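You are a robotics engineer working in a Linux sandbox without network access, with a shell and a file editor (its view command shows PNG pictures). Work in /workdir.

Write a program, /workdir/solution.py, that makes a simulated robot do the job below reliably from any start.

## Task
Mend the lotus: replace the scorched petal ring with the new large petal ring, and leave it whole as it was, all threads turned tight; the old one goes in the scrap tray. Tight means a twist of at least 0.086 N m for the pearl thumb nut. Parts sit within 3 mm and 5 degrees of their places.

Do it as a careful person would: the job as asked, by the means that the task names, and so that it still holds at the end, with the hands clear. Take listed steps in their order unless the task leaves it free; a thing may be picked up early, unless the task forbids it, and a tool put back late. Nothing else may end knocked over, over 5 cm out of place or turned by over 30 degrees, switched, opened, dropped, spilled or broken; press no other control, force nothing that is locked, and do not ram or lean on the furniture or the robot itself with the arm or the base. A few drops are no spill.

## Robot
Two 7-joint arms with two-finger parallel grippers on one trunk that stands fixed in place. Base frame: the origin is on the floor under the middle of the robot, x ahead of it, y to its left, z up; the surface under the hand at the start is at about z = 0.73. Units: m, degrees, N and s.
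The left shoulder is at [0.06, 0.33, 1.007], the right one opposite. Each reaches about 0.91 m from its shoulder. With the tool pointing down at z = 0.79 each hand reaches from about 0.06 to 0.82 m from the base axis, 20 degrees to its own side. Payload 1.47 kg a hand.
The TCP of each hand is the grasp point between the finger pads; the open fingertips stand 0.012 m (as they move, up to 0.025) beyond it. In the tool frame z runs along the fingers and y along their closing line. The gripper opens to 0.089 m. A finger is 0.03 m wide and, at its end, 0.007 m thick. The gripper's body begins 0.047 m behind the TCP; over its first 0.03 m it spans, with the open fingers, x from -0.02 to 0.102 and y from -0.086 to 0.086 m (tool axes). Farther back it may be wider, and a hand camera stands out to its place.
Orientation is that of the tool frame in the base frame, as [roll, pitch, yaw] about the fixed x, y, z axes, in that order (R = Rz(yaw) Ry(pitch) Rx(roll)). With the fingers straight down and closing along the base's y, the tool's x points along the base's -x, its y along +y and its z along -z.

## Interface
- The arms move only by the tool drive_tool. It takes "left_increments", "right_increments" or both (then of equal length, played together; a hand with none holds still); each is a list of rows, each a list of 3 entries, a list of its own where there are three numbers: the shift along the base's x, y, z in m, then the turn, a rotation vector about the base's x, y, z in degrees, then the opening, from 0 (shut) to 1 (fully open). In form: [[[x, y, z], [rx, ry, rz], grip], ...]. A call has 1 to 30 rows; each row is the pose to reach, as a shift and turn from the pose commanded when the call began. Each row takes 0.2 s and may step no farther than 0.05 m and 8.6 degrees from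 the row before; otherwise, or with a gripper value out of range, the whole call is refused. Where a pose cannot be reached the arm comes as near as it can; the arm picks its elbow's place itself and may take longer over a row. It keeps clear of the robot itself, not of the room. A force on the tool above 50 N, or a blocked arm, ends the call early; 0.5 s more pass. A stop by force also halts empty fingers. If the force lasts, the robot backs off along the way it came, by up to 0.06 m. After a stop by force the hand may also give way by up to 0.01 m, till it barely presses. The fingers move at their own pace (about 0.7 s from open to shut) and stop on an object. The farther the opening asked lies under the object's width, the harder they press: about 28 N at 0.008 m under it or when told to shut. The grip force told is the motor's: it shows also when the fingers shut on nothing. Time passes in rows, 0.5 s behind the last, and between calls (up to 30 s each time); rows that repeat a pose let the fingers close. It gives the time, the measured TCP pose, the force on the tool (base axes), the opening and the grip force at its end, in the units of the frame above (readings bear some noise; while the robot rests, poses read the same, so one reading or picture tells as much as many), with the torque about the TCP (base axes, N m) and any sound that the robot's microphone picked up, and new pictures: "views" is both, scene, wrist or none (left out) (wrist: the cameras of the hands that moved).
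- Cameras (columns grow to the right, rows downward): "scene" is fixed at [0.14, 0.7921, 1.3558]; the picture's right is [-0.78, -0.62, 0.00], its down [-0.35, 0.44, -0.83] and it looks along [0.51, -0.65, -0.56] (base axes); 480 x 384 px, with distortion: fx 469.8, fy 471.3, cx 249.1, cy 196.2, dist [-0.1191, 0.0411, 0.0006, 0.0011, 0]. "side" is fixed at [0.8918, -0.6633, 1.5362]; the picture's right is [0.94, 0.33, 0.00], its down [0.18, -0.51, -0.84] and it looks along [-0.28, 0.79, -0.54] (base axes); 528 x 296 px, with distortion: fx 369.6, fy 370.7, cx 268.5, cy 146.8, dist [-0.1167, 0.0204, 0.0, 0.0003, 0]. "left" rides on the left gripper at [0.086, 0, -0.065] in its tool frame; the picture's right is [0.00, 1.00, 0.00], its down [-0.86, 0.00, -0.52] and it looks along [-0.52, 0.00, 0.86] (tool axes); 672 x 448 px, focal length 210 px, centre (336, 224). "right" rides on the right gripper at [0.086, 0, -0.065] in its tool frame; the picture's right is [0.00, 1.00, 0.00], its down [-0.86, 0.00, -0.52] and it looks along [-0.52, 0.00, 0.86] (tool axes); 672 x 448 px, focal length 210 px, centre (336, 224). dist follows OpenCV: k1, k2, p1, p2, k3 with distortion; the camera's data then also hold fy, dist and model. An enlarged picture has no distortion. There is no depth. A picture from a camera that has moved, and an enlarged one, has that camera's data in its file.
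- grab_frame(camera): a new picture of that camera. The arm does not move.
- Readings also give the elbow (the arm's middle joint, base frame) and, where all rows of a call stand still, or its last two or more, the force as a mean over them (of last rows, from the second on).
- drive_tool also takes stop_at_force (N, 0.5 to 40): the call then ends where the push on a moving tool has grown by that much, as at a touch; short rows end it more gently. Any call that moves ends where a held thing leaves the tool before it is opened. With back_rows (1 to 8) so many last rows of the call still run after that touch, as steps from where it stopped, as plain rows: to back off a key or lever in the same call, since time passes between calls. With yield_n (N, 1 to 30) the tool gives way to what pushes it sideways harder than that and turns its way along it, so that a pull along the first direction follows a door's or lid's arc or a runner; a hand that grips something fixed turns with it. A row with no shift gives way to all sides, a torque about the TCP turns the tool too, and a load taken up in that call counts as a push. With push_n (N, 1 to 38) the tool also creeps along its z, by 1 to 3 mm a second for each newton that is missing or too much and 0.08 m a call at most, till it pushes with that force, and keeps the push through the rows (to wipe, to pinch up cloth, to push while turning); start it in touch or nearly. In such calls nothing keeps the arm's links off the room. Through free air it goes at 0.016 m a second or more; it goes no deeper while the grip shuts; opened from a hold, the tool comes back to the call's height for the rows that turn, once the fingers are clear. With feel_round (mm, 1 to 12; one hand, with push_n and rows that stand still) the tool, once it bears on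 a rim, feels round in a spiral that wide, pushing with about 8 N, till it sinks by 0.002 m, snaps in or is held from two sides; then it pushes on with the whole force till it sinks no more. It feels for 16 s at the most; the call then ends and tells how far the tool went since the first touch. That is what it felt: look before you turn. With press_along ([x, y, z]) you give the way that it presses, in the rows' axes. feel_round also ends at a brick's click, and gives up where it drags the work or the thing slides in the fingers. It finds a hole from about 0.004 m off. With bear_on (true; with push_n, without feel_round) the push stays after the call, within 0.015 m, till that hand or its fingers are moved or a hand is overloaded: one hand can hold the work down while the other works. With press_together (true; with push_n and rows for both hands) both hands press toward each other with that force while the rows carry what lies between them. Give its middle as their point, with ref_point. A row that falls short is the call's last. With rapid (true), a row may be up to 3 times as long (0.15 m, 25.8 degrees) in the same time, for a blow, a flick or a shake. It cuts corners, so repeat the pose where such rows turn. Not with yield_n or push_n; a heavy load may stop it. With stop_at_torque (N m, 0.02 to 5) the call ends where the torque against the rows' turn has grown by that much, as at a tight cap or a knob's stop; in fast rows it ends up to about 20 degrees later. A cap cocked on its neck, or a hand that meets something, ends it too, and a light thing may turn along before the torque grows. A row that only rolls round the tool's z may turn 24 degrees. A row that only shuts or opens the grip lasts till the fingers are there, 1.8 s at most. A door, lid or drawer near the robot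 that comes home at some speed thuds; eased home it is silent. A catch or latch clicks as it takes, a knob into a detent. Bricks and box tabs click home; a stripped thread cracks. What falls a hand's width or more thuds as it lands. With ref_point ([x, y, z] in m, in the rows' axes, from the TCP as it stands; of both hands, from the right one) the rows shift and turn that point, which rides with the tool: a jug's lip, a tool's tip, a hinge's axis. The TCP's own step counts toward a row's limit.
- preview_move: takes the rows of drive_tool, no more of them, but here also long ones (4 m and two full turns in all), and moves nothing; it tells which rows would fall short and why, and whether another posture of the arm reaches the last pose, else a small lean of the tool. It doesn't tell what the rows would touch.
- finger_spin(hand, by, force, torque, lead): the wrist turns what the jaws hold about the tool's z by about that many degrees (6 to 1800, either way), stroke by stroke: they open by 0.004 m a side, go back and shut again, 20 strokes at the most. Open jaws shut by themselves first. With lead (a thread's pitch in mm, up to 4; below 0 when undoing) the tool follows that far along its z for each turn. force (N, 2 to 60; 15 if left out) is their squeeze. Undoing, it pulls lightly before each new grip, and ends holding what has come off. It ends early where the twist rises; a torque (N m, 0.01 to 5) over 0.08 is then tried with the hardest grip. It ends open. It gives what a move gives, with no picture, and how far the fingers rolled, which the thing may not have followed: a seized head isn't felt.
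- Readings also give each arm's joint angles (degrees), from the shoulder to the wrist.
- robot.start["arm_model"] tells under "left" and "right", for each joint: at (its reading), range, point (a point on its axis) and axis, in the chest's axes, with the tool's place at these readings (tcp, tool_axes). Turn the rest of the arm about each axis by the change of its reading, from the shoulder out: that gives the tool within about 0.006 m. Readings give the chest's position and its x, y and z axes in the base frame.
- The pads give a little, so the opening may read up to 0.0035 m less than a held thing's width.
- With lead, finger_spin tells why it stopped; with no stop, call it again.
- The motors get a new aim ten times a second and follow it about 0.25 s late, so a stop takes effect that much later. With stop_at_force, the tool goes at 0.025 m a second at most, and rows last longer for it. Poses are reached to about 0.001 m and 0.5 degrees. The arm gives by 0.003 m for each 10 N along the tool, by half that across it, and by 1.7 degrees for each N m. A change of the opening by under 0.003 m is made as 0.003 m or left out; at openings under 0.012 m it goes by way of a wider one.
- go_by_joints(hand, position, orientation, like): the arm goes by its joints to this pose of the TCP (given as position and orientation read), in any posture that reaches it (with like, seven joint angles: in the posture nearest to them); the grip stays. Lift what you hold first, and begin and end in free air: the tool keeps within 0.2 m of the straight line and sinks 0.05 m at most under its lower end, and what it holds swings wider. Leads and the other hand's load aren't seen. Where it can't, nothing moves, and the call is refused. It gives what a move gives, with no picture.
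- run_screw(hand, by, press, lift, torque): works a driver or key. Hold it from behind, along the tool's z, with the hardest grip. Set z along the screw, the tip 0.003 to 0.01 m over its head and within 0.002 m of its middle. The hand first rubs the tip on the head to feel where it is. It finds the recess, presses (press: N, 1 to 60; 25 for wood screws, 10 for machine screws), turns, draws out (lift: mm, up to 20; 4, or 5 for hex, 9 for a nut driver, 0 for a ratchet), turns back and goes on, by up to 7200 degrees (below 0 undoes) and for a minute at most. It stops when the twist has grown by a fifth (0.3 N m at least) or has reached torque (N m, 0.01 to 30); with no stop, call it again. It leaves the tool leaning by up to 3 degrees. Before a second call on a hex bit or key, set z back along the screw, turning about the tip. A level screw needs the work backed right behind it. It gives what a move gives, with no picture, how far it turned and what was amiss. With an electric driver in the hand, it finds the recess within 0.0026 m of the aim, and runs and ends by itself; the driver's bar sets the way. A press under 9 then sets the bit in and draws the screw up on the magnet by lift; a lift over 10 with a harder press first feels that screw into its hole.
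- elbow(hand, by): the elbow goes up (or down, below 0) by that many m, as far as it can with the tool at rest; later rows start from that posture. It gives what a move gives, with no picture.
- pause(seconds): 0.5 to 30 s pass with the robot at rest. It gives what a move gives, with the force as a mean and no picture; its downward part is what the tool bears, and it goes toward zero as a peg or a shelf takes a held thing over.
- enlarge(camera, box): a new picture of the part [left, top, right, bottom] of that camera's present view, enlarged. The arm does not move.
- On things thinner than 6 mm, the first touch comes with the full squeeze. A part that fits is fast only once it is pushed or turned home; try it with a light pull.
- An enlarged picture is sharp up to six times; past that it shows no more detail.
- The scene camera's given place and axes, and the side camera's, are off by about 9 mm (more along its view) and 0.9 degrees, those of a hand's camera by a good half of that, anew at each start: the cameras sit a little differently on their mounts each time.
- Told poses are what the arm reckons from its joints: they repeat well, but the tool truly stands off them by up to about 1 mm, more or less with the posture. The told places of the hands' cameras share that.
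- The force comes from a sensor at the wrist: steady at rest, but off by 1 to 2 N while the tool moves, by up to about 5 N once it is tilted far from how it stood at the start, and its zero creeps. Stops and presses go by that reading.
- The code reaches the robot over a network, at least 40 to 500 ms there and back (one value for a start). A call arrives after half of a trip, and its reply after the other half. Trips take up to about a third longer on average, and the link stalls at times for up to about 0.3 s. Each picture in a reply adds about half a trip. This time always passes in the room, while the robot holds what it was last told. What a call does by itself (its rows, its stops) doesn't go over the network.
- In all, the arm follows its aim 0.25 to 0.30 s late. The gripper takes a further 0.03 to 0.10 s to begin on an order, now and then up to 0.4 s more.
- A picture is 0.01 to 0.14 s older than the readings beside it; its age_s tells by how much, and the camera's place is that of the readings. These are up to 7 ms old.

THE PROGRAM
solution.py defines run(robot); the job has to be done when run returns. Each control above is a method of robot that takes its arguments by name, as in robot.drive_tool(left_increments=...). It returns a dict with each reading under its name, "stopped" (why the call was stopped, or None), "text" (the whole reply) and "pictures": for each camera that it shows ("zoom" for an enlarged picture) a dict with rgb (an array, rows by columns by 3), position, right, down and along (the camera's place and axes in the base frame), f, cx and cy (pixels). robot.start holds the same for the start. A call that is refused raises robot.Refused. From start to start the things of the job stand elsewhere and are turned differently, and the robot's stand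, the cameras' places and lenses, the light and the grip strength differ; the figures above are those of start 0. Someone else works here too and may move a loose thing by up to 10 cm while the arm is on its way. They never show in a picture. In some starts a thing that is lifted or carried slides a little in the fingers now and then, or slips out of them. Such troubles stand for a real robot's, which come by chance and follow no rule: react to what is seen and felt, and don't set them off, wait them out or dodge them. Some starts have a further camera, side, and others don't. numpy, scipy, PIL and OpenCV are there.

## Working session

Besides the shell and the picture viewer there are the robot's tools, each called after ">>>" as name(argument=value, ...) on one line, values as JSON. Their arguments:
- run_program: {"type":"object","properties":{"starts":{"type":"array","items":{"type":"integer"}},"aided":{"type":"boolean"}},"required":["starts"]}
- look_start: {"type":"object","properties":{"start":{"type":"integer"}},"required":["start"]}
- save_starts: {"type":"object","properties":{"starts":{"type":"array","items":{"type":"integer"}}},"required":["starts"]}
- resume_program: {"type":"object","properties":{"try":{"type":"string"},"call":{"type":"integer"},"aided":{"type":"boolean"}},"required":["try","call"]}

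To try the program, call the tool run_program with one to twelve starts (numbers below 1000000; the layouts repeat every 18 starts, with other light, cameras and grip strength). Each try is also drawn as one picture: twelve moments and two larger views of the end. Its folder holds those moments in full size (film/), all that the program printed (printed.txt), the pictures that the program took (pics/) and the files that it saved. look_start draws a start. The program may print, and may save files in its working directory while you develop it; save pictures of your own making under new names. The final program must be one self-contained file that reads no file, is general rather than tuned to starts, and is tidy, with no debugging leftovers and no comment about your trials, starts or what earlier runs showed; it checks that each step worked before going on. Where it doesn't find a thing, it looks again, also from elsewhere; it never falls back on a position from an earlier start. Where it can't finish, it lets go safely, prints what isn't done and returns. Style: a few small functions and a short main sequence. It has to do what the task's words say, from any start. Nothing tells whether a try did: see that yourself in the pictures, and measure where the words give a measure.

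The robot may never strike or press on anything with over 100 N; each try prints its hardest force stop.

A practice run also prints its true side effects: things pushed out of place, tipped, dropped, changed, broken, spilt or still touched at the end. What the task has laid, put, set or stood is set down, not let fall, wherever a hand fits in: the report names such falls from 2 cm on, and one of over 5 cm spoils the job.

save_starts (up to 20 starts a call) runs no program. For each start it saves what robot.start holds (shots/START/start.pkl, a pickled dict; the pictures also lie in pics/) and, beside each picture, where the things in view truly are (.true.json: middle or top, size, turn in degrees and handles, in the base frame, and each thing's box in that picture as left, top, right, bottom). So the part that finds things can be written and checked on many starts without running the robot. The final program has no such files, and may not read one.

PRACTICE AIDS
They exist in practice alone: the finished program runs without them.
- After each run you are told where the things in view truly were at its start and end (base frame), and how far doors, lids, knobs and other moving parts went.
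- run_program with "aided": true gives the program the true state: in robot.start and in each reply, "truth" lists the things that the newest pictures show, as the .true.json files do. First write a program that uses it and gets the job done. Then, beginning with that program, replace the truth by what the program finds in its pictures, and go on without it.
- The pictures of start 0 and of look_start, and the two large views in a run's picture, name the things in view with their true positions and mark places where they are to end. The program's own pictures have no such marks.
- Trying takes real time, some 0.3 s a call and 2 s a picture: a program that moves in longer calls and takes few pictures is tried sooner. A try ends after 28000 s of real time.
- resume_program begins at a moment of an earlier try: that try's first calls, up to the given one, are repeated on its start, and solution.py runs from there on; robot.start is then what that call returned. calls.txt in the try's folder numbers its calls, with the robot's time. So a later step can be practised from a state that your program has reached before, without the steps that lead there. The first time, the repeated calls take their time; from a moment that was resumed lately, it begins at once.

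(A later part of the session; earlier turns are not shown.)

View /workdir/runs/008_start0/film.png

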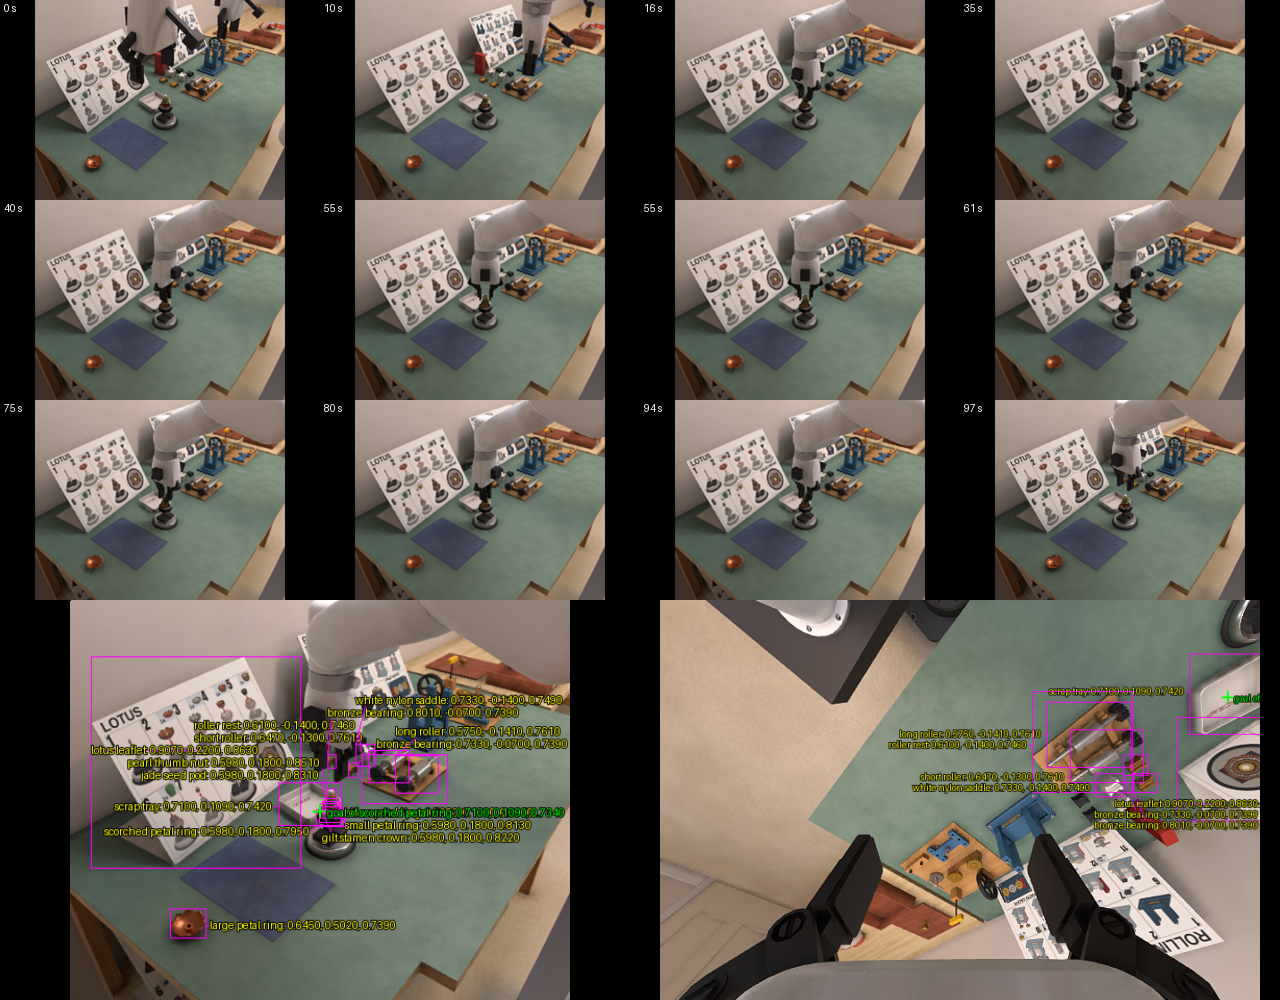

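```bash
cd /workdir; ls runs/008_start0/film; python - <<'E'
from PIL import Image
import glob
fs=sorted(glob.glob('runs/008_start0/film/*.png'))
ims=[Image.open(f).convert('RGB') for f in fs]
print(ims[0].size)
W,H=ims[0].size
o=Image.new('RGB',(1500,700))
for k,i in enumerate([4,5,7]):
    o.paste(ims[i].crop((int(W*.36),int(H*.05),int(W*.72),int(H*.68))).resize((500,700),Image.LANCZOS),(k*500,0))
o.save('v/m1.png')
E
```

```text
00_0s.png
01_10s.png
02_16s.png
03_35s.png
04_40s.png
05_55s.png
06_55s.png
07_61s.png
08_75s.png
09_80s.png
10_94s.png
11_97s.png
(640, 400)
```

View /workdir/v/m1.png

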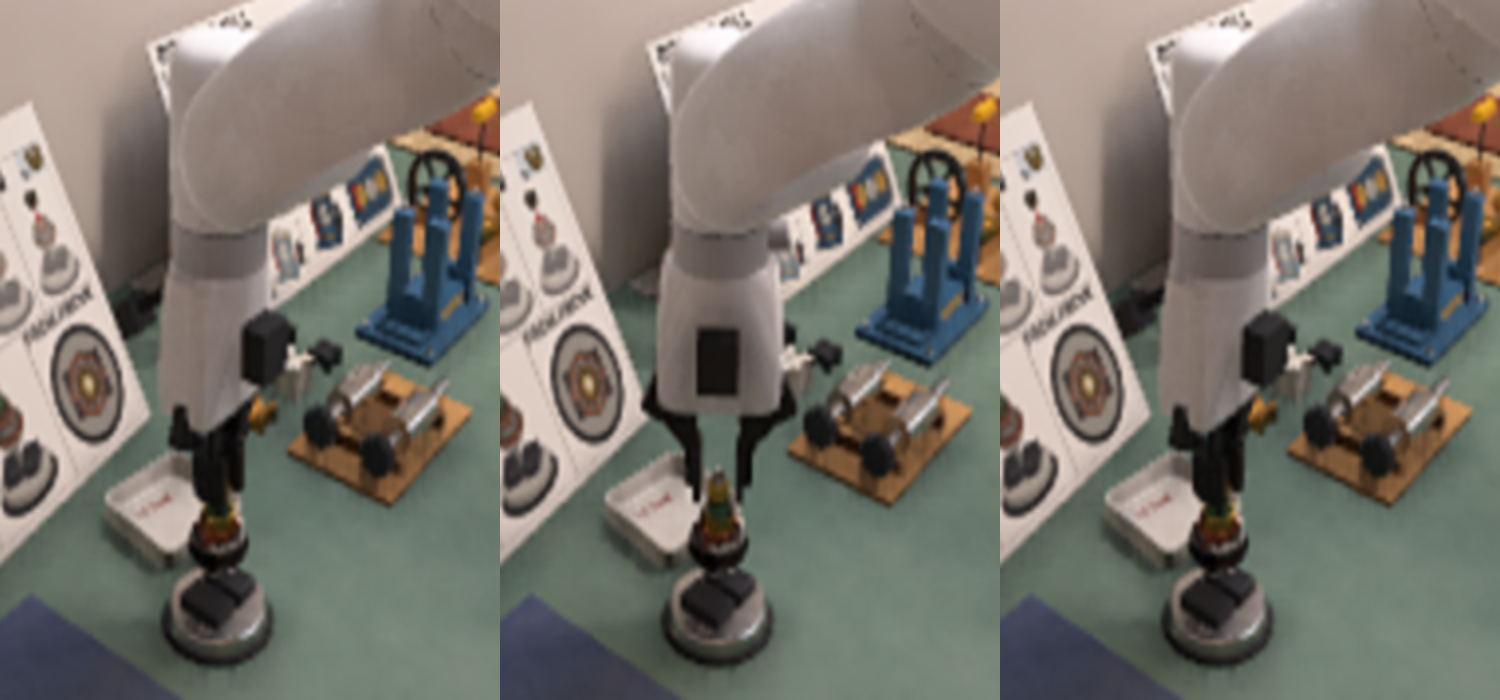

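```bash
cd /workdir; cat > aided.py <<'E'
import numpy as np, cv2, pickle
from collections import namedtuple
from scipy.spatial.transform import Rotation as Rot
from PIL import Image

OPEN = 0.0887
UP = np.array([0.0, 0.0, 1.0])
SHOULDER = np.array([0.06, 0.33, 1.007])
PITCH = 0.0008
Part = namedtuple('Part', 'name seat width bite period flat')
NUT = Part('pearl thumb nut', 0.0, 0.019, 0.0025, 30, 0)
POD = Part('jade seed pod', -0.018, 0.020, 0.0105, 36, 0)
CROWN = Part('gilt stamen crown', -0.027, 0.029, 0.0115, 15, 0)
SMALL = Part('small petal ring', -0.036, 0.036, 0.0115, 45, 22.5)
SILVER = Part('silver petal ring', -0.045, 0.045, 0.0115, 45, 22.5)
OLD = Part('scorched petal ring', -0.054, 0.054, 0.008, 45, 22.5)
NEW = OLD._replace(name='large petal ring')

def tip_len(w):
    return np.interp(w, [0, .019, .028, .038, .048, .058, .07, .0887], [.0246, .0253, .025, .0243, .0233, .0218, .0188, .0125])
def about_z(a): return Rot.from_euler('z', a, degrees=True)
def down(yaw=0.0, lean=0.0):
    return about_z(yaw) * Rot.from_euler('y', 180 - lean, degrees=True)
def heading(p): return np.degrees(np.arctan2(p[1] - SHOULDER[1], p[0] - SHOULDER[0]))
def yaw_of(R, p):
    y = R.apply([0, 1, 0])
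    return (np.degrees(np.arctan2(-y[0], y[1])) - heading(p)) % 360 + heading(p)
def overreach(p, R):
    w = p - R.apply([0, 0, 0.247]) - SHOULDER
    return np.hypot(np.hypot(w[0], w[1]) - 0.076, w[2]) - 0.632
def pulled_in(p, R):
    p = np.array(p, float); a = np.radians(heading(p))
    while overreach(p, R) > 0: p[:2] -= 0.002 * np.array([np.cos(a), np.sin(a)])
    return p

class Hand:
    def __init__(s, robot, side):
        s.robot, s.side = robot, side
        s.adopt(robot.start)
    def adopt(s, r):
        s.r = r; s.ap, s.aR, s.w = s.p, s.R, min(OPEN, s.read('grip_width'))
        return r
    def read(s, k): return np.array(s.r[s.side + '_' + k], float)
    @property
    def p(s): return s.read('position')
    @property
    def R(s): return Rot.from_euler('xyz', s.read('orientation'), degrees=True)
    def play(s, rows, blend=0.0, **kw):
        out = [[np.asarray(d, float).tolist(), np.asarray(w, float).tolist(), float(np.clip(g / OPEN, 0, 1))] for d, w, g in rows]
        s.r = s.robot.drive_tool(**{s.side + '_increments': out}, views='none', **kw)
        s.ap = s.ap + rows[-1][0]; s.aR = Rot.from_rotvec(rows[-1][1], degrees=True) * s.aR
        s.w = rows[-1][2]
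        s.e = s.p - s.ap
        if s.r['stopped'] or np.linalg.norm(s.e) > 0.004: blend = 1
        s.ap = s.ap + blend * s.e
        s.aR = Rot.from_rotvec(blend * (s.R * s.aR.inv()).as_rotvec()) * s.aR
        extra = [l for l in s.r['text'].split('\n') if not l.startswith(('left', 'right', 'chest', 'time_s', 'stopped', 'picture', 'truth'))]
        if extra or (s.r['stopped'] and 'stop_at_force' not in kw) or 'force on the tool ch' not in str(s.r['stopped'] or 'force on the tool ch'): print('EVENT', s.brief(), [l[:150] for l in extra])
        return not s.r['stopped']
    def grip(s, w, hold=1):
        return s.play([(0 * UP, 0 * UP, w)] * (1 + hold))
    def go(s, p=None, R=None, w=None, step=0.04, blend=0.3, **kw):
        p = s.ap if p is None else np.array(p, float)
        R = s.aR if R is None else R
        w = s.w if w is None else w
        while True:
            y0, y1 = yaw_of(s.aR, s.ap), yaw_of(R, p)
            t0, t1 = about_z(-y0) * s.aR, about_z(-y1) * R
            tilt = (t1 * t0.inv()).as_rotvec()
            n = int(max(np.linalg.norm(p - s.ap) / step, (abs(y1 - y0) + np.degrees(np.linalg.norm(tilt))) / 8.0)) + 1
            f = np.arange(1, min(n, 21) + 1) / n
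            rows = [((p - s.ap) * k, (about_z(y0 + k * (y1 - y0)) * Rot.from_rotvec(tilt * k) * t0 * s.aR.inv()).as_rotvec(degrees=True), w) for k in f]
            if not s.play(rows, blend, **kw): return False
            if n <= 21: return True
    def brief(s):
        r, h = s.r, s.side
        out = f"t={r['time_s']} " + ' '.join(str(r[h + '_' + k]).replace(', ', ' ') for k in ['position', 'orientation', 'ft_force', 'grip_width', 'finger_force'])
        return out + (' STOP ' + str(r['stopped'])[:110] if r['stopped'] else '')

TR = {}
LOG = []
def shot(H, name, P=None, half=None, box=None):
    if P is None and box is None:
        r = H.robot.grab_frame(camera='left'); z = r['pictures']['left']
    else:
        if box is None:
            q = H.R.inv().apply(np.array(P) - H.p) - [0.086, 0, -0.065]
            d = q @ [-0.5176, 0, 0.8556]
            u, v = 336 + 210 * q[1] / d, 224 + 210 * (q @ [-0.8556, 0, -0.5176]) / d
            half = int(np.clip(210 * half / d, 38, 224) / 2) * 2
            u = int(np.clip(u, half * 1.5, 672 - half * 1.5)); v = int(np.clip(v, half, 448 - half))
            box = [u - half * 3 // 2, v - half, u + half * 3 // 2, v + half]
        r = H.robot.enlarge(camera='left', box=box); z = r['pictures']['zoom']
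    t = r['truth']
    t = t['things'] if isinstance(t, dict) else t
    TR.update({x['name']: x for x in t})
    name = f'{len(LOG):03d}_{name}'
    Image.fromarray(z['rgb']).save(name + '.png')
    LOG.append(dict(name=name, pic={k: v for k, v in z.items() if k != 'rgb'}, truth=dict(TR), seen=[x['name'] for x in t], p=H.p, R=H.R.as_matrix(), w=float(H.read('grip_width')), t=H.r['time_s']))
    pickle.dump(LOG, open('log.pkl', 'wb'))

def true_pose(part):
    t = TR[part.name]
    return np.array([*t['centre'][:2], t['foot_top_z'][0]]), t['yaw'], t['tilt']
def tag(part): return part.name.split()[0]
def tell(label, part): print('  ', label, tag(part), *true_pose(part))

def hand_points(w):
    pts = [(x, s * y, z) for s in (-1, 1) for x, y, z in [
        (.015, w / 2 + .008, .025), (-.015, w / 2 + .008, .025), (.02, w / 2 + .045, -.03), (-.02, w / 2 + .045, -.03),
        (.04, .055, -.055), (-.04, .055, -.055), (.07, .018, -.047), (.105, .018, -.047), (.105, 0, -.047), (.105, .018, -.09), (.105, 0, -.09)]]
    return np.array(pts)

class Bench:
    def __init__(s, stem): s.stem, s.lying, s.top = stem, {}, stem[2] + 0.022
    def gap(s, pts, skip=()):
        x, y = (pts[:, :2] - s.stem[:2]).T
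        gap = np.minimum(np.minimum(0.225 + 0.3 * (pts[:, 2] - 0.73) - x, y + 0.22), np.minimum(0.41 - y, x + 0.33))
        gap = np.minimum(gap, (pts[:, 2] - 0.73) * 10)
        posts = [(s.stem, 0.05, 0.775), (s.stem, 0.03, 0.83), (s.stem, 0.01, s.top)] + [(p, r, 0.756) for n, (p, r) in s.lying.items() if n not in skip]
        for c, r, top in posts:
            gap = np.minimum(gap, np.maximum(np.linalg.norm(pts[:, :2] - c[:2], axis=1) - r, pts[:, 2] - top))
        return gap
    def best(s, poses, w, skip=None):
        def cost(pose):
            p, R = pose
            turn = yaw_of(R, p) - heading(p)
            gap = s.gap(p + R.apply(hand_points(w)), skip).min() if skip is not None else 1
            lean = np.degrees(np.arccos(min(1, -R.apply(UP)[2])))
            return abs(turn - 35) / 10 + lean + 1e3 * (turn < 15 or turn > 215) + 4e3 * max(0, overreach(p, R)) + 2e3 * max(0, 0.02 - gap) + 1e4 * max(0, 0.006 - gap)
        b = min(poses, key=cost)
        print('   best', round(yaw_of(b[1], b[0]) - heading(b[0])), round(float(cost(b)), 1), np.round(b[1].apply(UP), 2))
        return b

def grasp(part, foot, yaw, lean=0):
    R = down(yaw, lean)
    return foot + UP * (part.bite + 0.006) - R.apply(UP * (tip_len(part.width) - 0.006)), R
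def grasps(part, foot, yaw, leans=(0,)):
    return [grasp(part, foot, yaw + part.flat + a, l) for a in np.arange(0, 360, part.period) for l in leans]

def travel(H, B, p, R, w=None):
    z = B.top + 0.048
    if H.ap[2] < z - 0.003: H.go(pulled_in([*H.ap[:2], z], H.aR))
    H.go(pulled_in([*p[:2], max(z, p[2])], R), R, w)
    if p[2] < z: H.go(p, R)

def holding(H, part):
    return abs(H.read('grip_width') - part.width) < 0.003 and H.read('finger_force') > 8

def strokes(H, sign, n=13, by=300):
    return [(UP * sign * PITCH * by / 360 * k / n, UP * sign * by * k / n, H.w) for k in range(1, n + 1)]
def regrip(H, sign):
    H.play([(0 * UP, 0 * UP, 0.027)] + [(0 * UP, UP * -sign * 300 * k / 13, 0.027) for k in range(1, 14)] + [(0 * UP, UP * -sign * 300, 0.008)] * 2)
def threaded(H, zero):
    H.play([(UP * 0.0025, 0 * UP, H.w)] * 2)
    f = H.read('ft_force') - zero
    held = f[2] < -1.8
    print('   pull', np.round(f, 1), H.p, H.read('grip_width'))
    if held: H.play([(UP * -0.0025, 0 * UP, H.w)])
    return held

def unscrew(H, B):
    p, R = grasp(NUT, B.stem, heading(B.stem) + 25)
    travel(H, B, p + UP * 0.032, R, 0.031)
    shot(H, 'on_pearl', B.stem, 0.035)
    H.go(p); zero = H.read('ft_force')
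    H.grip(0.008); print('grip', H.brief())
    shot(H, 'grip_pearl', B.stem + UP * 0.01, 0.024)
    for k in range(12):
        H.play(strokes(H, 1))
        if k >= 5 and not threaded(H, zero): break
        regrip(H, 1)
    print('off after', k + 1, H.brief())
    H.go(H.ap + UP * 0.008)

def take_off(H, B, part):
    foot = B.stem + UP * part.seat
    _, yaw, _ = true_pose(part)
    p, R = B.best(grasps(part, foot, yaw), part.width)
    travel(H, B, [*p[:2], B.stem[2] + 0.042], R, part.width + 0.012)
    shot(H, 'on_' + tag(part), foot + UP * 0.01, part.width / 2 + 0.014)
    H.go(p, step=0.02)
    H.grip(part.width - 0.008); print('grip', tag(part), H.brief())
    H.go(p + UP * (0.013 - part.seat), step=0.01)
    return yaw

def free_spot(B):
    g = np.mgrid[-0.3:0.1:0.01, -0.2:0.35:0.01].reshape(2, -1).T + B.stem[:2]
    pts = np.c_[g, np.full(len(g), 0.731)]
    gap = B.gap(pts * [1, 1, 0] + UP * 0.745)
    rel = g - B.stem[:2]
    ok = (gap > 0.06) & (np.linalg.norm(rel, axis=1) > 0.135) & ~((rel[:, 0] > -0.11) & (rel[:, 1] > 0.07)) & (np.linalg.norm(g - SHOULDER[:2], axis=1) > 0.33)
    return pts[ok][np.argmin(np.linalg.norm(rel[ok], axis=1))] - UP * 0.001

def set_down(H, B, part, spot, leans=(0,), skip=()):
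    p, R = B.best([grasp(part, spot, a, l) for a in range(0, 360, 15) for l in leans], part.width + 0.012, skip)
    H.go(pulled_in([*p[:2], H.ap[2]], R), R)
    H.go(p + UP * 0.008)
    shot(H, 'held_' + tag(part), spot + UP * 0.018, part.width / 2 + 0.014); tell('held', part)
    H.go(p - UP * 0.004, step=0.002, stop_at_force=2); print('put', H.brief(), round(H.p[2] - p[2], 4))
    H.grip(part.width + 0.012)
    H.go(H.ap + UP * 0.03)
    shot(H, 'put_' + tag(part), spot + UP * 0.01, part.width / 2 + 0.02); tell('put', part)
    B.lying[part.name] = (spot, part.width / 2 + 0.002)

def pick(H, B, part):
    for attempt in range(4):
        guess = B.lying[part.name][0]
        travel(H, B, [*guess[:2], 0.93], down(heading(guess) + 25), part.width + 0.014)
        shot(H, 'view_' + tag(part), guess, 0.13); tell('view', part)
        shot(H, 'wide_' + tag(part))
        foot, yaw, tilt = true_pose(part)
        if tilt > 8 or foot[2] > 0.737: print('LYING BADLY'); return None
        B.lying[part.name] = (foot, part.width / 2 + 0.002)
        p, R = B.best(grasps(part, foot, yaw, (0, 7, -7, 14, -14, 20, -20)), part.width + 0.014, [part.name])
        travel(H, B, p + UP * 0.028, R)
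        shot(H, 'near_' + tag(part), foot + UP * 0.01, part.width / 2 + 0.02)
        f2, y2, _ = true_pose(part)
        if np.linalg.norm(f2 - foot) > 0.002 or abs(y2 - yaw) > 2:
            tell('MOVED', part); B.lying[part.name] = (f2, part.width / 2); continue
        H.go(p, step=0.005, stop_at_force=4)
        H.grip(part.width - 0.008); print('grip', tag(part), H.brief())
        H.go(p + UP * 0.012)
        shot(H, 'lift_' + tag(part), foot + UP * 0.022, part.width / 2 + 0.014); tell('lift', part)
        if holding(H, part):
            del B.lying[part.name]
            return R.inv().apply(foot - p), R.inv() * about_z(yaw)
        H.go(p); H.grip(part.width + 0.014); H.go(p + UP * 0.03)

def lower(H, z_end, zero, z_free):
    spiral = iter([(0.001 * np.cos(a) * (1 + a // 6.2), 0.001 * np.sin(a) * (1 + a // 6.2), 0) for a in np.arange(0, 40, 2.4)])
    start = H.ap.copy(); out = []
    for k in range(40):
        f = H.read('ft_force') - zero
        side = f * [1, 1, 0]; n = np.linalg.norm(side)
        out.append(f"{(H.p[2] - z_end) * 1000:.1f}:{np.round(f, 1)}".replace('  ', ' '))
        if f[2] > 2:
            H.go(H.ap + UP * 0.0025, blend=0)
            H.go(H.ap + side / n * 0.0006 if n > 0.7 else np.array([*(start + next(spiral))[:2], H.ap[2]]), blend=0)
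        elif H.p[2] <= z_end + 0.0005 and n < 1.5: break
        else:
            H.go(H.ap + (side * 0.00018 if n > 0.8 else 0) - UP * min(0.002, max(0, H.ap[2] - z_end)) * (n < 2), blend=0)
    print('   lower', ' '.join(out), 'shift', np.round((H.ap - start)[:2] * 1000, 1))

def above_stem(H, B, part, hold, yaw, turn=None):
    at, rot = hold
    foot = B.stem + UP * 0.013
    Rs = [about_z(yaw + a) * rot.inv() for a in np.arange(0, 360, part.period)]
    p, R = B.best([(foot - R.apply(at), R) for R in Rs], part.width)
    H.go(pulled_in([*H.ap[:2], p[2] + 0.004], H.aR))
    H.go(p + UP * 0.004, R)
    H.go(p)
    shot(H, 'hover_' + tag(part), foot + UP * 0.01, part.width / 2 + 0.014); tell('hover', part)
    print('hover', H.brief(), np.round(H.p - p, 4))
    return p, R

def put_on(H, B, part, yaw):
    for attempt in range(3):
        hold = pick(H, B, part)
        if hold is None: return False
        p, R = above_stem(H, B, part, hold, yaw)
        if holding(H, part): break
        B.lying[part.name] = (true_pose(part)[0], 0.03)
    zero = H.read('ft_force')
    H.go(p - UP * 0.004, blend=0)
    lower(H, p[2] - 0.019, zero, 0)
    seat = p[2] - 0.013 + part.seat
    H.go([*H.ap[:2], seat + 0.003], step=0.004, stop_at_force=4, blend=0)
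    H.go([*H.ap[:2], seat - 0.002], step=0.001, stop_at_force=2, blend=0); print('seat', H.brief(), round(H.p[2] - seat, 4))
    H.grip(part.width + 0.012)
    H.go([*H.ap[:2], B.stem[2] + 0.042])
    shot(H, 'seat_' + tag(part), B.stem + UP * (part.seat + 0.01), part.width / 2 + 0.014); tell('seated', part)
    return True

def screw_on(H, B):
    hold = pick(H, B, NUT)
    if hold is None: return
    p, R = above_stem(H, B, NUT, hold, 0)
    H.play([(0 * UP, UP * 300 * k / 13, H.w) for k in range(1, 14)] if yaw_of(R, p) - heading(p) < 50 else [(0 * UP, 0 * UP, H.w)])
    zero = H.read('ft_force')
    for attempt in range(4):
        for k in range(12):
            f = H.read('ft_force') - zero
            if f[2] > 2: break
            H.go(H.ap - UP * 0.001 + f * [1, 1, 0] * 0.00015 * (np.hypot(f[0], f[1]) > 0.8), blend=0)
        print('nut down', H.brief(), round(H.p[2] - p[2] + 0.013, 4))
        H.play(strokes(H, -1)); print('first', H.brief())
        if threaded(H, zero): break
        H.go(H.ap + UP * 0.003)
        H.play([(0 * UP, UP * 300 * k / 13, H.w) for k in range(1, 14)])
    else:
        print('NOT ENGAGED'); return
    for k in range(5):
        regrip(H, -1)
        ok = H.play(strokes(H, -1), stop_at_torque=0.06)
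        print('turn', H.brief())
        if not ok: break
    for k in range(3):
        r = H.adopt(H.robot.finger_spin(hand='left', by=1100, force=20, lead=0.8, torque=0.13))
        print('spin', H.brief(), [l for l in r['text'].split('\n') if 'rolled' in l or 'heard' in l])
        if r['stopped']: break
    H.grip(0.035)
    H.go(H.ap + UP * 0.032)
    shot(H, 'seat_pearl', B.stem, 0.035)

def run(robot):
    t = robot.start['truth']
    TR.update({x['name']: x for x in (t['things'] if isinstance(t, dict) else t)})
    other = Hand(robot, 'right')
    d = np.array([0.38, -0.32, 1.1]) - other.p
    other.play([(d * k / 12, UP * -45 * k / 12, OPEN) for k in range(1, 13)])
    H = Hand(robot, 'left')
    H.adopt(robot.go_by_joints(hand='left', position=[0.5, 0.2, 1.08], orientation=down(10).as_euler('xyz', degrees=True).tolist(), like=[17, -5, 0, 100, 0, 85, -155]))
    print('survey', H.brief(), H.read('joint angles'))
    shot(H, 'survey_full')
    shot(H, 'survey_zoom', box=[126, 20, 546, 300])
    H.grip(0.04)
    shot(H, 'fingers_high', box=[246, 240, 426, 360])
    B = Bench(true_pose(NUT)[0])
    B.lying[NEW.name] = (true_pose(NEW)[0], 0.03)
    tray = lambda: np.array([*TR['scrap tray']['centre'][:2], TR['scrap tray']['foot_top_z'][0] + 0.004] if 'scrap tray' in TR else TR['scrap dish']['top'])
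    B.lying['tray'] = (tray(), 0.065)
    R = down(heading(B.stem) + 25)
    H.go(pulled_in(B.stem + [0.03, 0, 0.17], R), R, OPEN)
    shot(H, 'above_full')
    shot(H, 'above_zoom', B.stem - UP * 0.05, 0.1)
    H.go([B.stem[0] - 0.25, B.stem[1] + 0.1, 0.90], w=0.04)
    H.go(H.ap - UP * 0.1)
    shot(H, 'fingers_low', box=[246, 240, 426, 360])
    unscrew(H, B)
    set_down(H, B, NUT, free_spot(B))
    B.top = B.stem[2] + 0.01
    yaws = {}
    for part in (POD, CROWN, SMALL, SILVER):
        yaws[part] = take_off(H, B, part)
        set_down(H, B, part, free_spot(B))
    travel(H, B, [*tray()[:2], 0.93], down(heading(tray()) + 25), 0.07)
    shot(H, 'view_tray', tray(), 0.13)
    yaws[NEW] = take_off(H, B, OLD)
    R = down(heading(tray()) + 25)
    H.go(pulled_in([*tray()[:2], H.ap[2]], R), R)
    shot(H, 'carry_tray', tray(), 0.13)
    B.lying['tray'] = (tray(), 0.065)
    set_down(H, B, OLD, tray(), (0, 7, -7, 14, -14), ['tray'])
    for part in (NEW, SILVER, SMALL, CROWN, POD):
        if not put_on(H, B, part, yaws[part]): return
    screw_on(H, B)
    print('END', [(tag(p), *true_pose(p)[1:], true_pose(p)[0][2]) for p in (NEW, SILVER, SMALL, CROWN, POD, NUT)])
E
cp aided.py solution.py; python - <<'E'
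from aided import *
print(down(0).as_euler('xyz',degrees=True), down(0,10).apply(UP), down(22.5).as_euler('xyz',degrees=True), yaw_of(down(100,14),np.array([.6,.2,.8])))
E
```

```text
[1.80000000e+02 1.27222187e-14 1.80000000e+02] [ 0.17364818  0.         -0.98480775] [-1.80000000e+02  1.27222187e-14 -1.57500000e+02] 100.0
```

```bash
cd /workdir; python - <<'E'
s=open('aided.py').read()
s=s.replace("OPEN = 0.0887\n","import builtins\ndef print(*a):\n    with open('log.txt', 'a') as f: builtins.print(*a, file=f)\n\nOPEN = 0.0887\n",1)
open('aided.py','w').write(s)
E
cp aided.py solution.py
```

```text
(no output)
```

>>> run_program(starts=[1,11,14,16], aided=true)

```text
start 1: the program ran to its end; ended at 377 s after 257 calls; force stops 3, the hardest at 64 N; side effects: none; picture: runs/009_start1/film.png
truly, at the start (base frame, m): large petal ring middle [0.592, 0.103, 0.739], turned -9.0 degrees; silver petal ring middle [0.698, 0.08, 0.804], turned -67.0 degrees; small petal ring middle [0.698, 0.08, 0.813], turned -90.0 degrees; gilt stamen crown middle [0.698, 0.08, 0.822], turned -67.0 degrees; jade seed pod middle [0.698, 0.08, 0.831], turned -90.0 degrees; pearl thumb nut middle [0.698, 0.08, 0.851], turned -90.0 degrees; scorched petal ring middle [0.698, 0.08, 0.795], turned -90.0 degrees; scrap dish top [0.665, -0.042, 0.734], turned -79.0 degrees
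truly, at the end (base frame, m): large petal ring middle [0.761, 0.142, 0.739], turned 78.0 degrees; silver petal ring middle [0.698, 0.08, 0.804], turned -88.0 degrees; small petal ring middle [0.698, 0.08, 0.813], turned -94.0 degrees; gilt stamen crown middle [0.698, 0.08, 0.822], turned -67.0 degrees; jade seed pod middle [0.698, 0.08, 0.831], turned -83.0 degrees; pearl thumb nut middle [0.698, 0.08, 0.856], turned 110.0 degrees; scorched petal ring middle [0.698, 0.08, 0.795], turned -123.0 degrees; scrap dish top [0.664, -0.042, 0.734], turned -79.0 degrees; scrap tray middle [0.664, -0.042, 0.742], turned -79.0 degrees; long roller middle [0.675, -0.241, 0.761], turned -180.0 degrees; short roller middle [0.747, -0.23, 0.761], turned -180.0 degrees; roller rest middle [0.71, -0.24, 0.746], turned -90.0 degrees

start 11: the program ran to its end; ended at 519 s after 320 calls; force stops 0; side effects: none; picture: runs/009_start11/film.png
truly, at the start (base frame, m): large petal ring middle [0.777, 0.113, 0.739], turned 151.0 degrees; silver petal ring middle [0.648, 0.13, 0.804], turned -67.0 degrees; small petal ring middle [0.648, 0.13, 0.813], turned -90.0 degrees; gilt stamen crown middle [0.648, 0.13, 0.822], turned -67.0 degrees; jade seed pod middle [0.648, 0.13, 0.831], turned -90.0 degrees; pearl thumb nut middle [0.648, 0.13, 0.851], turned -90.0 degrees; scorched petal ring middle [0.648, 0.13, 0.795], turned -90.0 degrees; scrap dish top [0.542, 0.032, 0.734], turned -106.0 degrees; scrap tray middle [0.542, 0.032, 0.742], turned -106.0 degrees; long roller middle [0.625, -0.191, 0.761], turned -180.0 degrees; roller rest middle [0.66, -0.19, 0.746], turned -90.0 degrees; short roller middle [0.697, -0.18, 0.761], turned -180.0 degrees
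truly, at the end (base frame, m): large petal ring middle [0.648, 0.13, 0.795], turned 0.0 degrees; silver petal ring middle [0.648, 0.13, 0.804], turned -67.0 degrees; small petal ring middle [0.648, 0.13, 0.813], turned -90.0 degrees; gilt stamen crown middle [0.648, 0.13, 0.822], turned -97.0 degrees; jade seed pod middle [0.648, 0.131, 0.831], turned -88.0 degrees; pearl thumb nut middle [0.648, 0.13, 0.851], turned 177.0 degrees; scorched petal ring middle [0.542, 0.032, 0.743], turned -113.0 degrees; scrap dish top [0.542, 0.032, 0.734], turned -106.0 degrees; scrap tray middle [0.542, 0.032, 0.742], turned -106.0 degrees; lotus leaflet middle [0.962, 0.178, 0.863], turned -90.0 degrees; bronze bearing middle [0.783, -0.12, 0.739], turned -90.0 degrees; long roller middle [0.625, -0.191, 0.761], turned -180.0 degrees; short roller middle [0.697, -0.18, 0.761], turned -180.0 degrees; roller rest middle [0.66, -0.19, 0.746], turned -90.0 degrees; bronze bearing middle [0.851, -0.12, 0.739], turned -90.0 degrees; white nylon saddle middle [0.783, -0.19, 0.749], turned -90.0 degrees

start 14: the program ran to its end; ended at 339 s after 258 calls; force stops 0; side effects: none; picture: runs/009_start14/film.png
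truly, at the start (base frame, m): large petal ring middle [0.635, 0.291, 0.741], turned -41.0 degrees; silver petal ring middle [0.648, 0.13, 0.804], turned -67.0 degrees; small petal ring middle [0.648, 0.13, 0.813], turned -90.0 degrees; gilt stamen crown middle [0.648, 0.13, 0.822], turned -67.0 degrees; jade seed pod middle [0.648, 0.13, 0.831], turned -90.0 degrees; pearl thumb nut middle [0.648, 0.13, 0.851], turned -90.0 degrees; scorched petal ring middle [0.648, 0.13, 0.795], turned -90.0 degrees; scrap dish top [0.783, 0.216, 0.736], turned -5.0 degrees; long roller middle [0.625, -0.191, 0.761], turned -180.0 degrees; index card middle [0.26, 0.67, 0.926], turned 0.0 degrees
truly, at the end (base frame, m): large petal ring middle [0.648, 0.131, 0.795], turned -44.0 degrees; silver petal ring middle [0.648, 0.13, 0.804], turned -67.0 degrees; small petal ring middle [0.648, 0.13, 0.813], turned -89.0 degrees; gilt stamen crown middle [0.648, 0.13, 0.822], turned -67.0 degrees; jade seed pod middle [0.75, 0.052, 0.739], turned -23.0 degrees; pearl thumb nut middle [0.569, 0.02, 0.741], turned -164.0 degrees; scorched petal ring middle [0.784, 0.217, 0.745], turned -97.0 degrees; scrap dish top [0.783, 0.216, 0.736], turned -5.0 degrees; scrap tray middle [0.783, 0.216, 0.744], turned -5.0 degrees; bronze bearing middle [0.783, -0.12, 0.739], turned -90.0 degrees; short roller middle [0.697, -0.18, 0.761], turned -180.0 degrees; lotus leaflet middle [0.964, 0.187, 0.863], turned -93.0 degrees; long roller middle [0.625, -0.191, 0.761], turned -180.0 degrees; bronze bearing middle [0.851, -0.12, 0.739], turned -90.0 degrees; roller rest middle [0.66, -0.19, 0.746], turned -90.0 degrees; white nylon saddle middle [0.783, -0.19, 0.749], turned -90.0 degrees

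start 16: the program ran to its end; ended at 523 s after 357 calls; force stops 0; side effects: none; picture: runs/009_start16/film.png
truly, at the start (base frame, m): large petal ring middle [0.776, 0.088, 0.739], turned 145.0 degrees; silver petal ring middle [0.648, 0.08, 0.804], turned -67.0 degrees; small petal ring middle [0.648, 0.08, 0.813], turned -90.0 degrees; gilt stamen crown middle [0.648, 0.08, 0.822], turned -67.0 degrees; jade seed pod middle [0.648, 0.08, 0.831], turned -90.0 degrees; pearl thumb nut middle [0.648, 0.08, 0.851], turned -90.0 degrees; scorched petal ring middle [0.648, 0.08, 0.795], turned -90.0 degrees; scrap dish top [0.667, -0.041, 0.734], turned -90.0 degrees; long roller middle [0.625, -0.241, 0.761], turned -180.0 degrees; index card middle [0.26, 0.62, 0.926], turned 0.0 degrees
truly, at the end (base frame, m): large petal ring middle [0.648, 0.08, 0.795], turned 0.0 degrees; silver petal ring middle [0.648, 0.08, 0.804], turned -67.0 degrees; small petal ring middle [0.648, 0.08, 0.813], turned -91.0 degrees; gilt stamen crown middle [0.648, 0.08, 0.822], turned -67.0 degrees; jade seed pod middle [0.648, 0.08, 0.831], turned -89.0 degrees; pearl thumb nut middle [0.648, 0.08, 0.851], turned 146.0 degrees; scorched petal ring middle [0.668, -0.041, 0.743], turned -82.0 degrees; scrap dish top [0.667, -0.041, 0.734], turned -90.0 degrees; scrap tray middle [0.667, -0.041, 0.742], turned -90.0 degrees; lotus leaflet middle [0.938, 0.18, 0.863], turned -93.0 degrees; bronze bearing middle [0.783, -0.17, 0.739], turned -90.0 degrees; long roller middle [0.625, -0.241, 0.761], turned -180.0 degrees; short roller middle [0.697, -0.23, 0.761], turned -180.0 degrees; roller rest middle [0.66, -0.24, 0.746], turned -90.0 degrees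; bronze bearing middle [0.851, -0.17, 0.739], turned -90.0 degrees; white nylon saddle middle [0.783, -0.24, 0.749], turned -90.0 degrees
```

```bash
cd /workdir; grep -v -E "best|^   (held|put|view|lift|hover) " runs/009_start1/log.txt | cut -c1-260 | head -60; echo; tail -12 runs/009_start14/log.txt | cut -c1-300
```

```text
survey t=5.0 [0.5008 0.2 1.0803] [-180.0 -0.2 -170.2] [0.0 -0.4 0.3] 0.089 0.0 [  21.1   -3.7   -4.5  102.4   -0.2   81.4 -153.6]
grip t=25.7 [0.698 0.0793 0.868] [-179.8 -0.3 -176.3] [0.7 -2.7 0.3] 0.0189 25.8
   pull [ 2.4 -3.  -2.9] [0.6978 0.0796 0.8715] 0.0182
   pull [ 1.7 -2.1 -1.8] [0.6978 0.0791 0.8724] 0.0182
off after 7 t=82.4 [0.6978 0.0791 0.8724] [-179.9 0.2 123.9] [1.7 -2.6 -2.6] 0.0182 27.4
EVENT t=85.3 [0.6959 0.0781 0.8895] [176.4 -0.8 85.3] [-2.0 -4.6 9.4] 0.0077 0.0 STOP stopped in row 7 (left hand): the force on the tool passed its limit at 54 N (the readings are from after the  ['stops so far: 1, the hardest at 54 N']
EVENT t=86.5 [0.6816 0.0797 0.8872] [170.7 -0.8 87.4] [1.0 2.8 8.8] 0.0077 0.1 STOP stopped in row 3 (left hand): the force on the tool passed its limit at 64 N (the readings are from after the  ['stops so far: 2, the hardest at 64 N']
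EVENT t=89.0 [0.6789 0.0761 0.8808] [171.5 -1.2 87.1] [-2.3 -0.4 0.4] 0.007 0.1 STOP stopped in row 3 (left hand): the force on the tool changed by as much as was asked; the commanded pose now li ['stops so far: 2, the hardest at 64 N']
put t=89.0 [0.6789 0.0761 0.8808] [171.5 -1.2 87.1] [-2.3 -0.4 0.4] 0.007 0.1 STOP stopped in row 3 (left hand): the force on the tool changed by as much as was asked; the commanded pose now li 0.123
EVENT t=90.3 [0.679 0.076 0.8793] [171.8 -1.2 87.2] [-3.8 0.3 -0.9] 0.0317 0.1 ['stops so far: 2, the hardest at 64 N']
EVENT t=91.2 [0.6799 0.0767 0.9099] [171.5 -1.1 87.2] [-0.5 -0.9 0.7] 0.0314 0.0 ['stops so far: 2, the hardest at 64 N']
EVENT t=96.7 [0.6917 0.0783 0.9024] [176.7 -0.2 -73.7] [0.0 -0.4 0.0] 0.0314 0.0 ['stops so far: 2, the hardest at 64 N']
EVENT t=100.1 [0.6987 0.0805 0.8984] [-179.8 0.2 -173.0] [-0.1 -0.6 -0.1] 0.0314 0.0 ['stops so far: 2, the hardest at 64 N']
EVENT t=101.2 [0.6985 0.0799 0.8823] [-179.8 0.3 -172.9] [0.5 -0.4 0.6] 0.0314 0.1 ['stops so far: 2, the hardest at 64 N']
EVENT t=102.9 [0.6982 0.0795 0.857] [-179.8 0.2 -172.9] [0.0 -0.4 0.4] 0.0314 0.0 ['stops so far: 2, the hardest at 64 N']
EVENT t=104.9 [0.6981 0.0795 0.8568] [-179.8 0.2 -172.9] [0.0 -0.3 0.1] 0.0198 28.5 ['stops so far: 2, the hardest at 64 N']
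grip jade t=104.9 [0.6981 0.0795 0.8568] [-179.8 0.2 -172.9] [0.0 -0.3 0.1] 0.0198 28.5
EVENT t=107.0 [0.6959 0.079 0.8706] [179.9 -0.5 -173.1] [7.3 -4.9 -21.6] 0.0189 27.9 ['stops so far: 2, the hardest at 64 N']
EVENT t=108.0 [0.687 0.0786 0.8763] [-179.2 -0.4 -173.2] [-7.0 0.9 4.4] 0.0182 16.7 STOP stopped in row 2 (left hand): the force on the tool passed its limit at 50 N (the readings are from after the  ['stops so far: 3, the hardest at 64 N']
EVENT t=109.6 [0.6289 0.1456 0.8162] [-179.1 -0.2 -172.8] [-0.2 -0.3 0.0] 0.0115 0.0 STOP stopped in row 3 (left hand): the held thing left the tool; the commanded pose is now the measured one ['stops so far: 3, the hardest at 64 N']
EVENT t=115.2 [0.6059 0.1695 0.7916] [-179.2 -0.2 -172.8] [-0.2 -0.1 -0.1] 0.0115 0.1 ['stops so far: 3, the hardest at 64 N']
EVENT t=120.1 [0.5834 0.1941 0.7671] [-179.2 -0.2 -172.9] [-0.2 -0.7 -0.3] 0.0115 0.1 ['stops so far: 3, the hardest at 64 N']
EVENT t=121.8 [0.5782 0.1994 0.7617] [-179.2 -0.2 -172.9] [-0.4 -0.5 0.1] 0.0115 0.1 ['stops so far: 3, the hardest at 64 N']
put t=121.8 [0.5782 0.1994 0.7617] [-179.2 -0.2 -172.9] [-0.4 -0.5 0.1] 0.0115 0.1 -0.0041
EVENT t=123.0 [0.5783 0.1996 0.7618] [-179.2 -0.2 -172.9] [-0.5 -0.5 0.2] 0.0317 0.1 ['stops so far: 3, the hardest at 64 N']
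EVENT t=124.1 [0.5778 0.1997 0.7917] [-179.2 -0.2 -172.9] [-0.4 -0.3 0.0] 0.0317 0.0 ['stops so far: 3, the hardest at 64 N']
EVENT t=126.8 [0.5784 0.1995 0.8977] [-179.2 -0.2 -172.9] [-0.5 -0.5 0.4] 0.0317 0.0 ['stops so far: 3, the hardest at 64 N']
EVENT t=128.5 [0.6981 0.0789 0.8989] [-179.9 0.2 -163.8] [-0.2 -0.5 0.9] 0.0406 0.1 ['stops so far: 3, the hardest at 64 N']
EVENT t=130.3 [0.6983 0.08 0.8833] [179.9 0.0 -163.8] [-0.5 -0.6 -0.3] 0.0406 0.1 ['stops so far: 3, the hardest at 64 N']
EVENT t=132.1 [0.6981 0.08 0.8496] [179.9 0.0 -163.8] [-0.5 -0.3 0.0] 0.0406 0.1 ['stops so far: 3, the hardest at 64 N']
EVENT t=134.1 [0.698 0.0799 0.8495] [179.9 0.0 -163.8] [-0.4 -0.8 0.2] 0.0282 27.9 ['stops so far: 3, the hardest at 64 N']
grip gilt t=134.1 [0.698 0.0799 0.8495] [179.9 0.0 -163.8] [-0.4 -0.8 0.2] 0.0282 27.9
EVENT t=135.6 [0.6982 0.08 0.889] [-179.9 -0.2 -163.8] [-0.4 -0.1 0.3] 0.0211 0.0 STOP stopped in row 4 (left hand): the held thing left the tool; the commanded pose is now the measured one ['stops so far: 3, the hardest at 64 N']
EVENT t=137.7 [0.669 -0.0039 0.888] [-180.0 0.1 -179.9] [-0.6 -0.6 -0.4] 0.0211 0.1 ['stops so far: 3, the hardest at 64 N']
EVENT t=138.9 [0.6878 -0.0137 0.8719] [-179.9 0.2 -179.9] [-0.3 -0.3 0.6] 0.0211 0.0 ['stops so far: 3, the hardest at 64 N']
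EVENT t=141.0 [0.6883 -0.0144 0.8673] [-180.0 0.1 -179.9] [-0.5 0.0 -0.4] 0.0211 0.0 ['stops so far: 3, the hardest at 64 N']
EVENT t=142.5 [0.6892 -0.0148 0.8628] [-179.9 0.3 -179.9] [-0.4 -0.1 -0.2] 0.0211 0.1 ['stops so far: 3, the hardest at 64 N']
EVENT t=144.0 [0.6918 -0.0162 0.8588] [-179.7 0.6 -179.9] [-0.5 -0.3 0.2] 0.0211 0.1 ['stops so far: 3, the hardest at 64 N']
EVENT t=146.2 [0.6922 -0.0168 0.8556] [-179.6 0.6 -179.9] [0.0 -0.3 0.0] 0.0211 0.0 ['stops so far: 3, the hardest at 64 N']
EVENT t=147.4 [0.6924 -0.0173 0.8537] [-179.7 0.7 -179.9] [-0.6 -0.4 -0.1] 0.0211 0.1 ['stops so far: 3, the hardest at 64 N']
EVENT t=148.9 [0.6939 -0.0182 0.8495] [-179.6 0.9 -179.9] [-0.4 -0.3 0.3] 0.0211 0.1 ['stops so far: 3, the hardest at 64 N']
EVENT t=150.4 [0.694 -0.0191 0.8481] [-179.5 1.0 -179.9] [-0.3 -0.1 -0.2] 0.0211 0.2 ['stops so far: 3, the hardest at 64 N']
EVENT t=151.7 [0.695 -0.019 0.845] [-179.5 1.1 -179.9] [-0.5 -0.3 0.2] 0.0211 0.1 ['stops so far: 3, the hardest at 64 N']
EVENT t=153.0 [0.6958 -0.0192 0.8423] [-179.4 1.2 -179.9] [-0.2 -0.5 0.1] 0.0211 0.0 ['stops so far: 3, the hardest at 64 N']
EVENT t=154.4 [0.6963 -0.0199 0.8398] [-179.4 1.3 -179.9] [0.0 -0.8 0.0] 0.0211 0.1 ['stops so far: 3, the hardest at 64 N']
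EVENT t=155.8 [0.6977 -0.0212 0.8369] [-178.9 1.4 -179.9] [-0.5 -0.5 0.1] 0.0211 0.0 ['stops so far: 3, the hardest at 64 N']
EVENT t=157.2 [0.698 -0.0211 0.8348] [-178.9 1.5 -179.9] [-0.7 -0.4 -0.2] 0.0211 0.1 ['stops so far: 3, the hardest at 64 N']
EVENT t=158.3 [0.6985 -0.0213 0.8335] [-178.8 1.6 -179.9] [-0.5 -0.1 -0.1] 0.0211 0.0 ['stops so far: 3, the hardest at 64 N']
EVENT t=159.8 [0.6999 -0.0215 0.832] [-178.8 1.7 -179.9] [-0.3 0.0 0.0] 0.0211 0.0 ['stops so far: 3, the hardest at 64 N']
EVENT t=160.9 [0.6995 -0.0217 0.8307] [-178.8 1.7 -179.9] [-0.1 -0.2 0.1] 0.0211 0.0 ['stops so far: 3, the hardest at 64 N']
EVENT t=162.2 [0.7008 -0.0225 0.8287] [-179.0 2.2 -179.9] [-0.5 -0.1 0.3] 0.0211 0.1 ['stops so far: 3, the hardest at 64 N']
EVENT t=163.5 [0.7007 -0.0221 0.8253] [-179.1 2.0 -179.9] [-0.5 -0.2 -0.5] 0.0211 0.1 ['stops so far: 3, the hardest at 64 N']
EVENT t=165.0 [0.7022 -0.0228 0.8239] [-178.9 2.3 -179.9] [-0.6 -0.3 0.0] 0.0211 0.1 ['stops so far: 3, the hardest at 64 N']
EVENT t=166.1 [0.7022 -0.0231 0.8234] [-178.9 2.3 -179.9] [-0.3 -0.4 0.2] 0.0211 0.1 ['stops so far: 3, the hardest at 64 N']
EVENT t=167.2 [0.7022 -0.0228 0.8215] [-178.9 2.3 -179.9] [-0.3 -0.6 -0.3] 0.0211 0.0 ['stops so far: 3, the hardest at 64 N']
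EVENT t=168.6 [0.7027 -0.0229 0.8193] [-178.9 2.3 -179.9] [-0.4 -0.5 -0.5] 0.0211 0.0 ['stops so far: 3, the hardest at 64 N']
EVENT t=169.9 [0.7044 -0.0238 0.8166] [-178.4 2.5 -179.9] [0.0 -0.3 -0.1] 0.0211 0.0 ['stops so far: 3, the hardest at 64 N']
EVENT t=171.0 [0.7045 -0.0239 0.816] [-178.4 2.5 -179.9] [-0.4 -0.3 0.2] 0.0211 0.0 ['stops so far: 3, the hardest at 64 N']
EVENT t=172.1 [0.704 -0.0239 0.8147] [-178.5 2.4 -179.9] [-0.4 -0.4 0.2] 0.0211 0.0 ['stops so far: 3, the hardest at 64 N']
EVENT t=173.2 [0.7043 -0.0239 0.8137] [-178.4 2.5 -179.9] [-0.4 -0.1 0.1] 0.0211 0.0 ['stops so far: 3, the hardest at 64 N']

seat t=315.5 [0.6481 0.1295 0.85] [179.9 0.0 -156.8] [-0.6 -0.2 -0.2] 0.0292 22.1 STOP stopped in row 6 (left hand): the force on the tool changed by as much as was asked; the commanded pose now li 0.0006
   seated gilt [0.648 0.13  0.813] -67.0 0
   view jade [0.717 0.025 0.73 ] -86.0 0
   best 47 12.3 [ 0.11  0.05 -0.99]
grip jade t=329.6 [0.7152 0.0239 0.7665] [179.8 7.0 -158.2] [-0.3 -0.1 -0.2] 0.02 22.0
   lift jade [0.716 0.025 0.741] -86.0 0
   best 37 7.2 [ 0.12  0.04 -0.99]
EVENT t=332.0 [0.705 0.0287 0.8915] [179.9 7.1 -158.2] [-0.3 0.0 -0.8] 0.012 0.0 STOP stopped in row 3 (left hand): the held thing left the tool; the commanded pose is now the measured one []
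   hover jade [0.75  0.052 0.73 ] -23.0 180
hover t=335.6 [0.6453 0.1295 0.888] [179.9 7.2 -161.8] [-0.4 -0.3 -0.3] 0.012 0.1 [-0.0005  0.0002 -0.0006]
   view jade [0.75  0.052 0.73 ] -23.0 180
LYING BADLY
```

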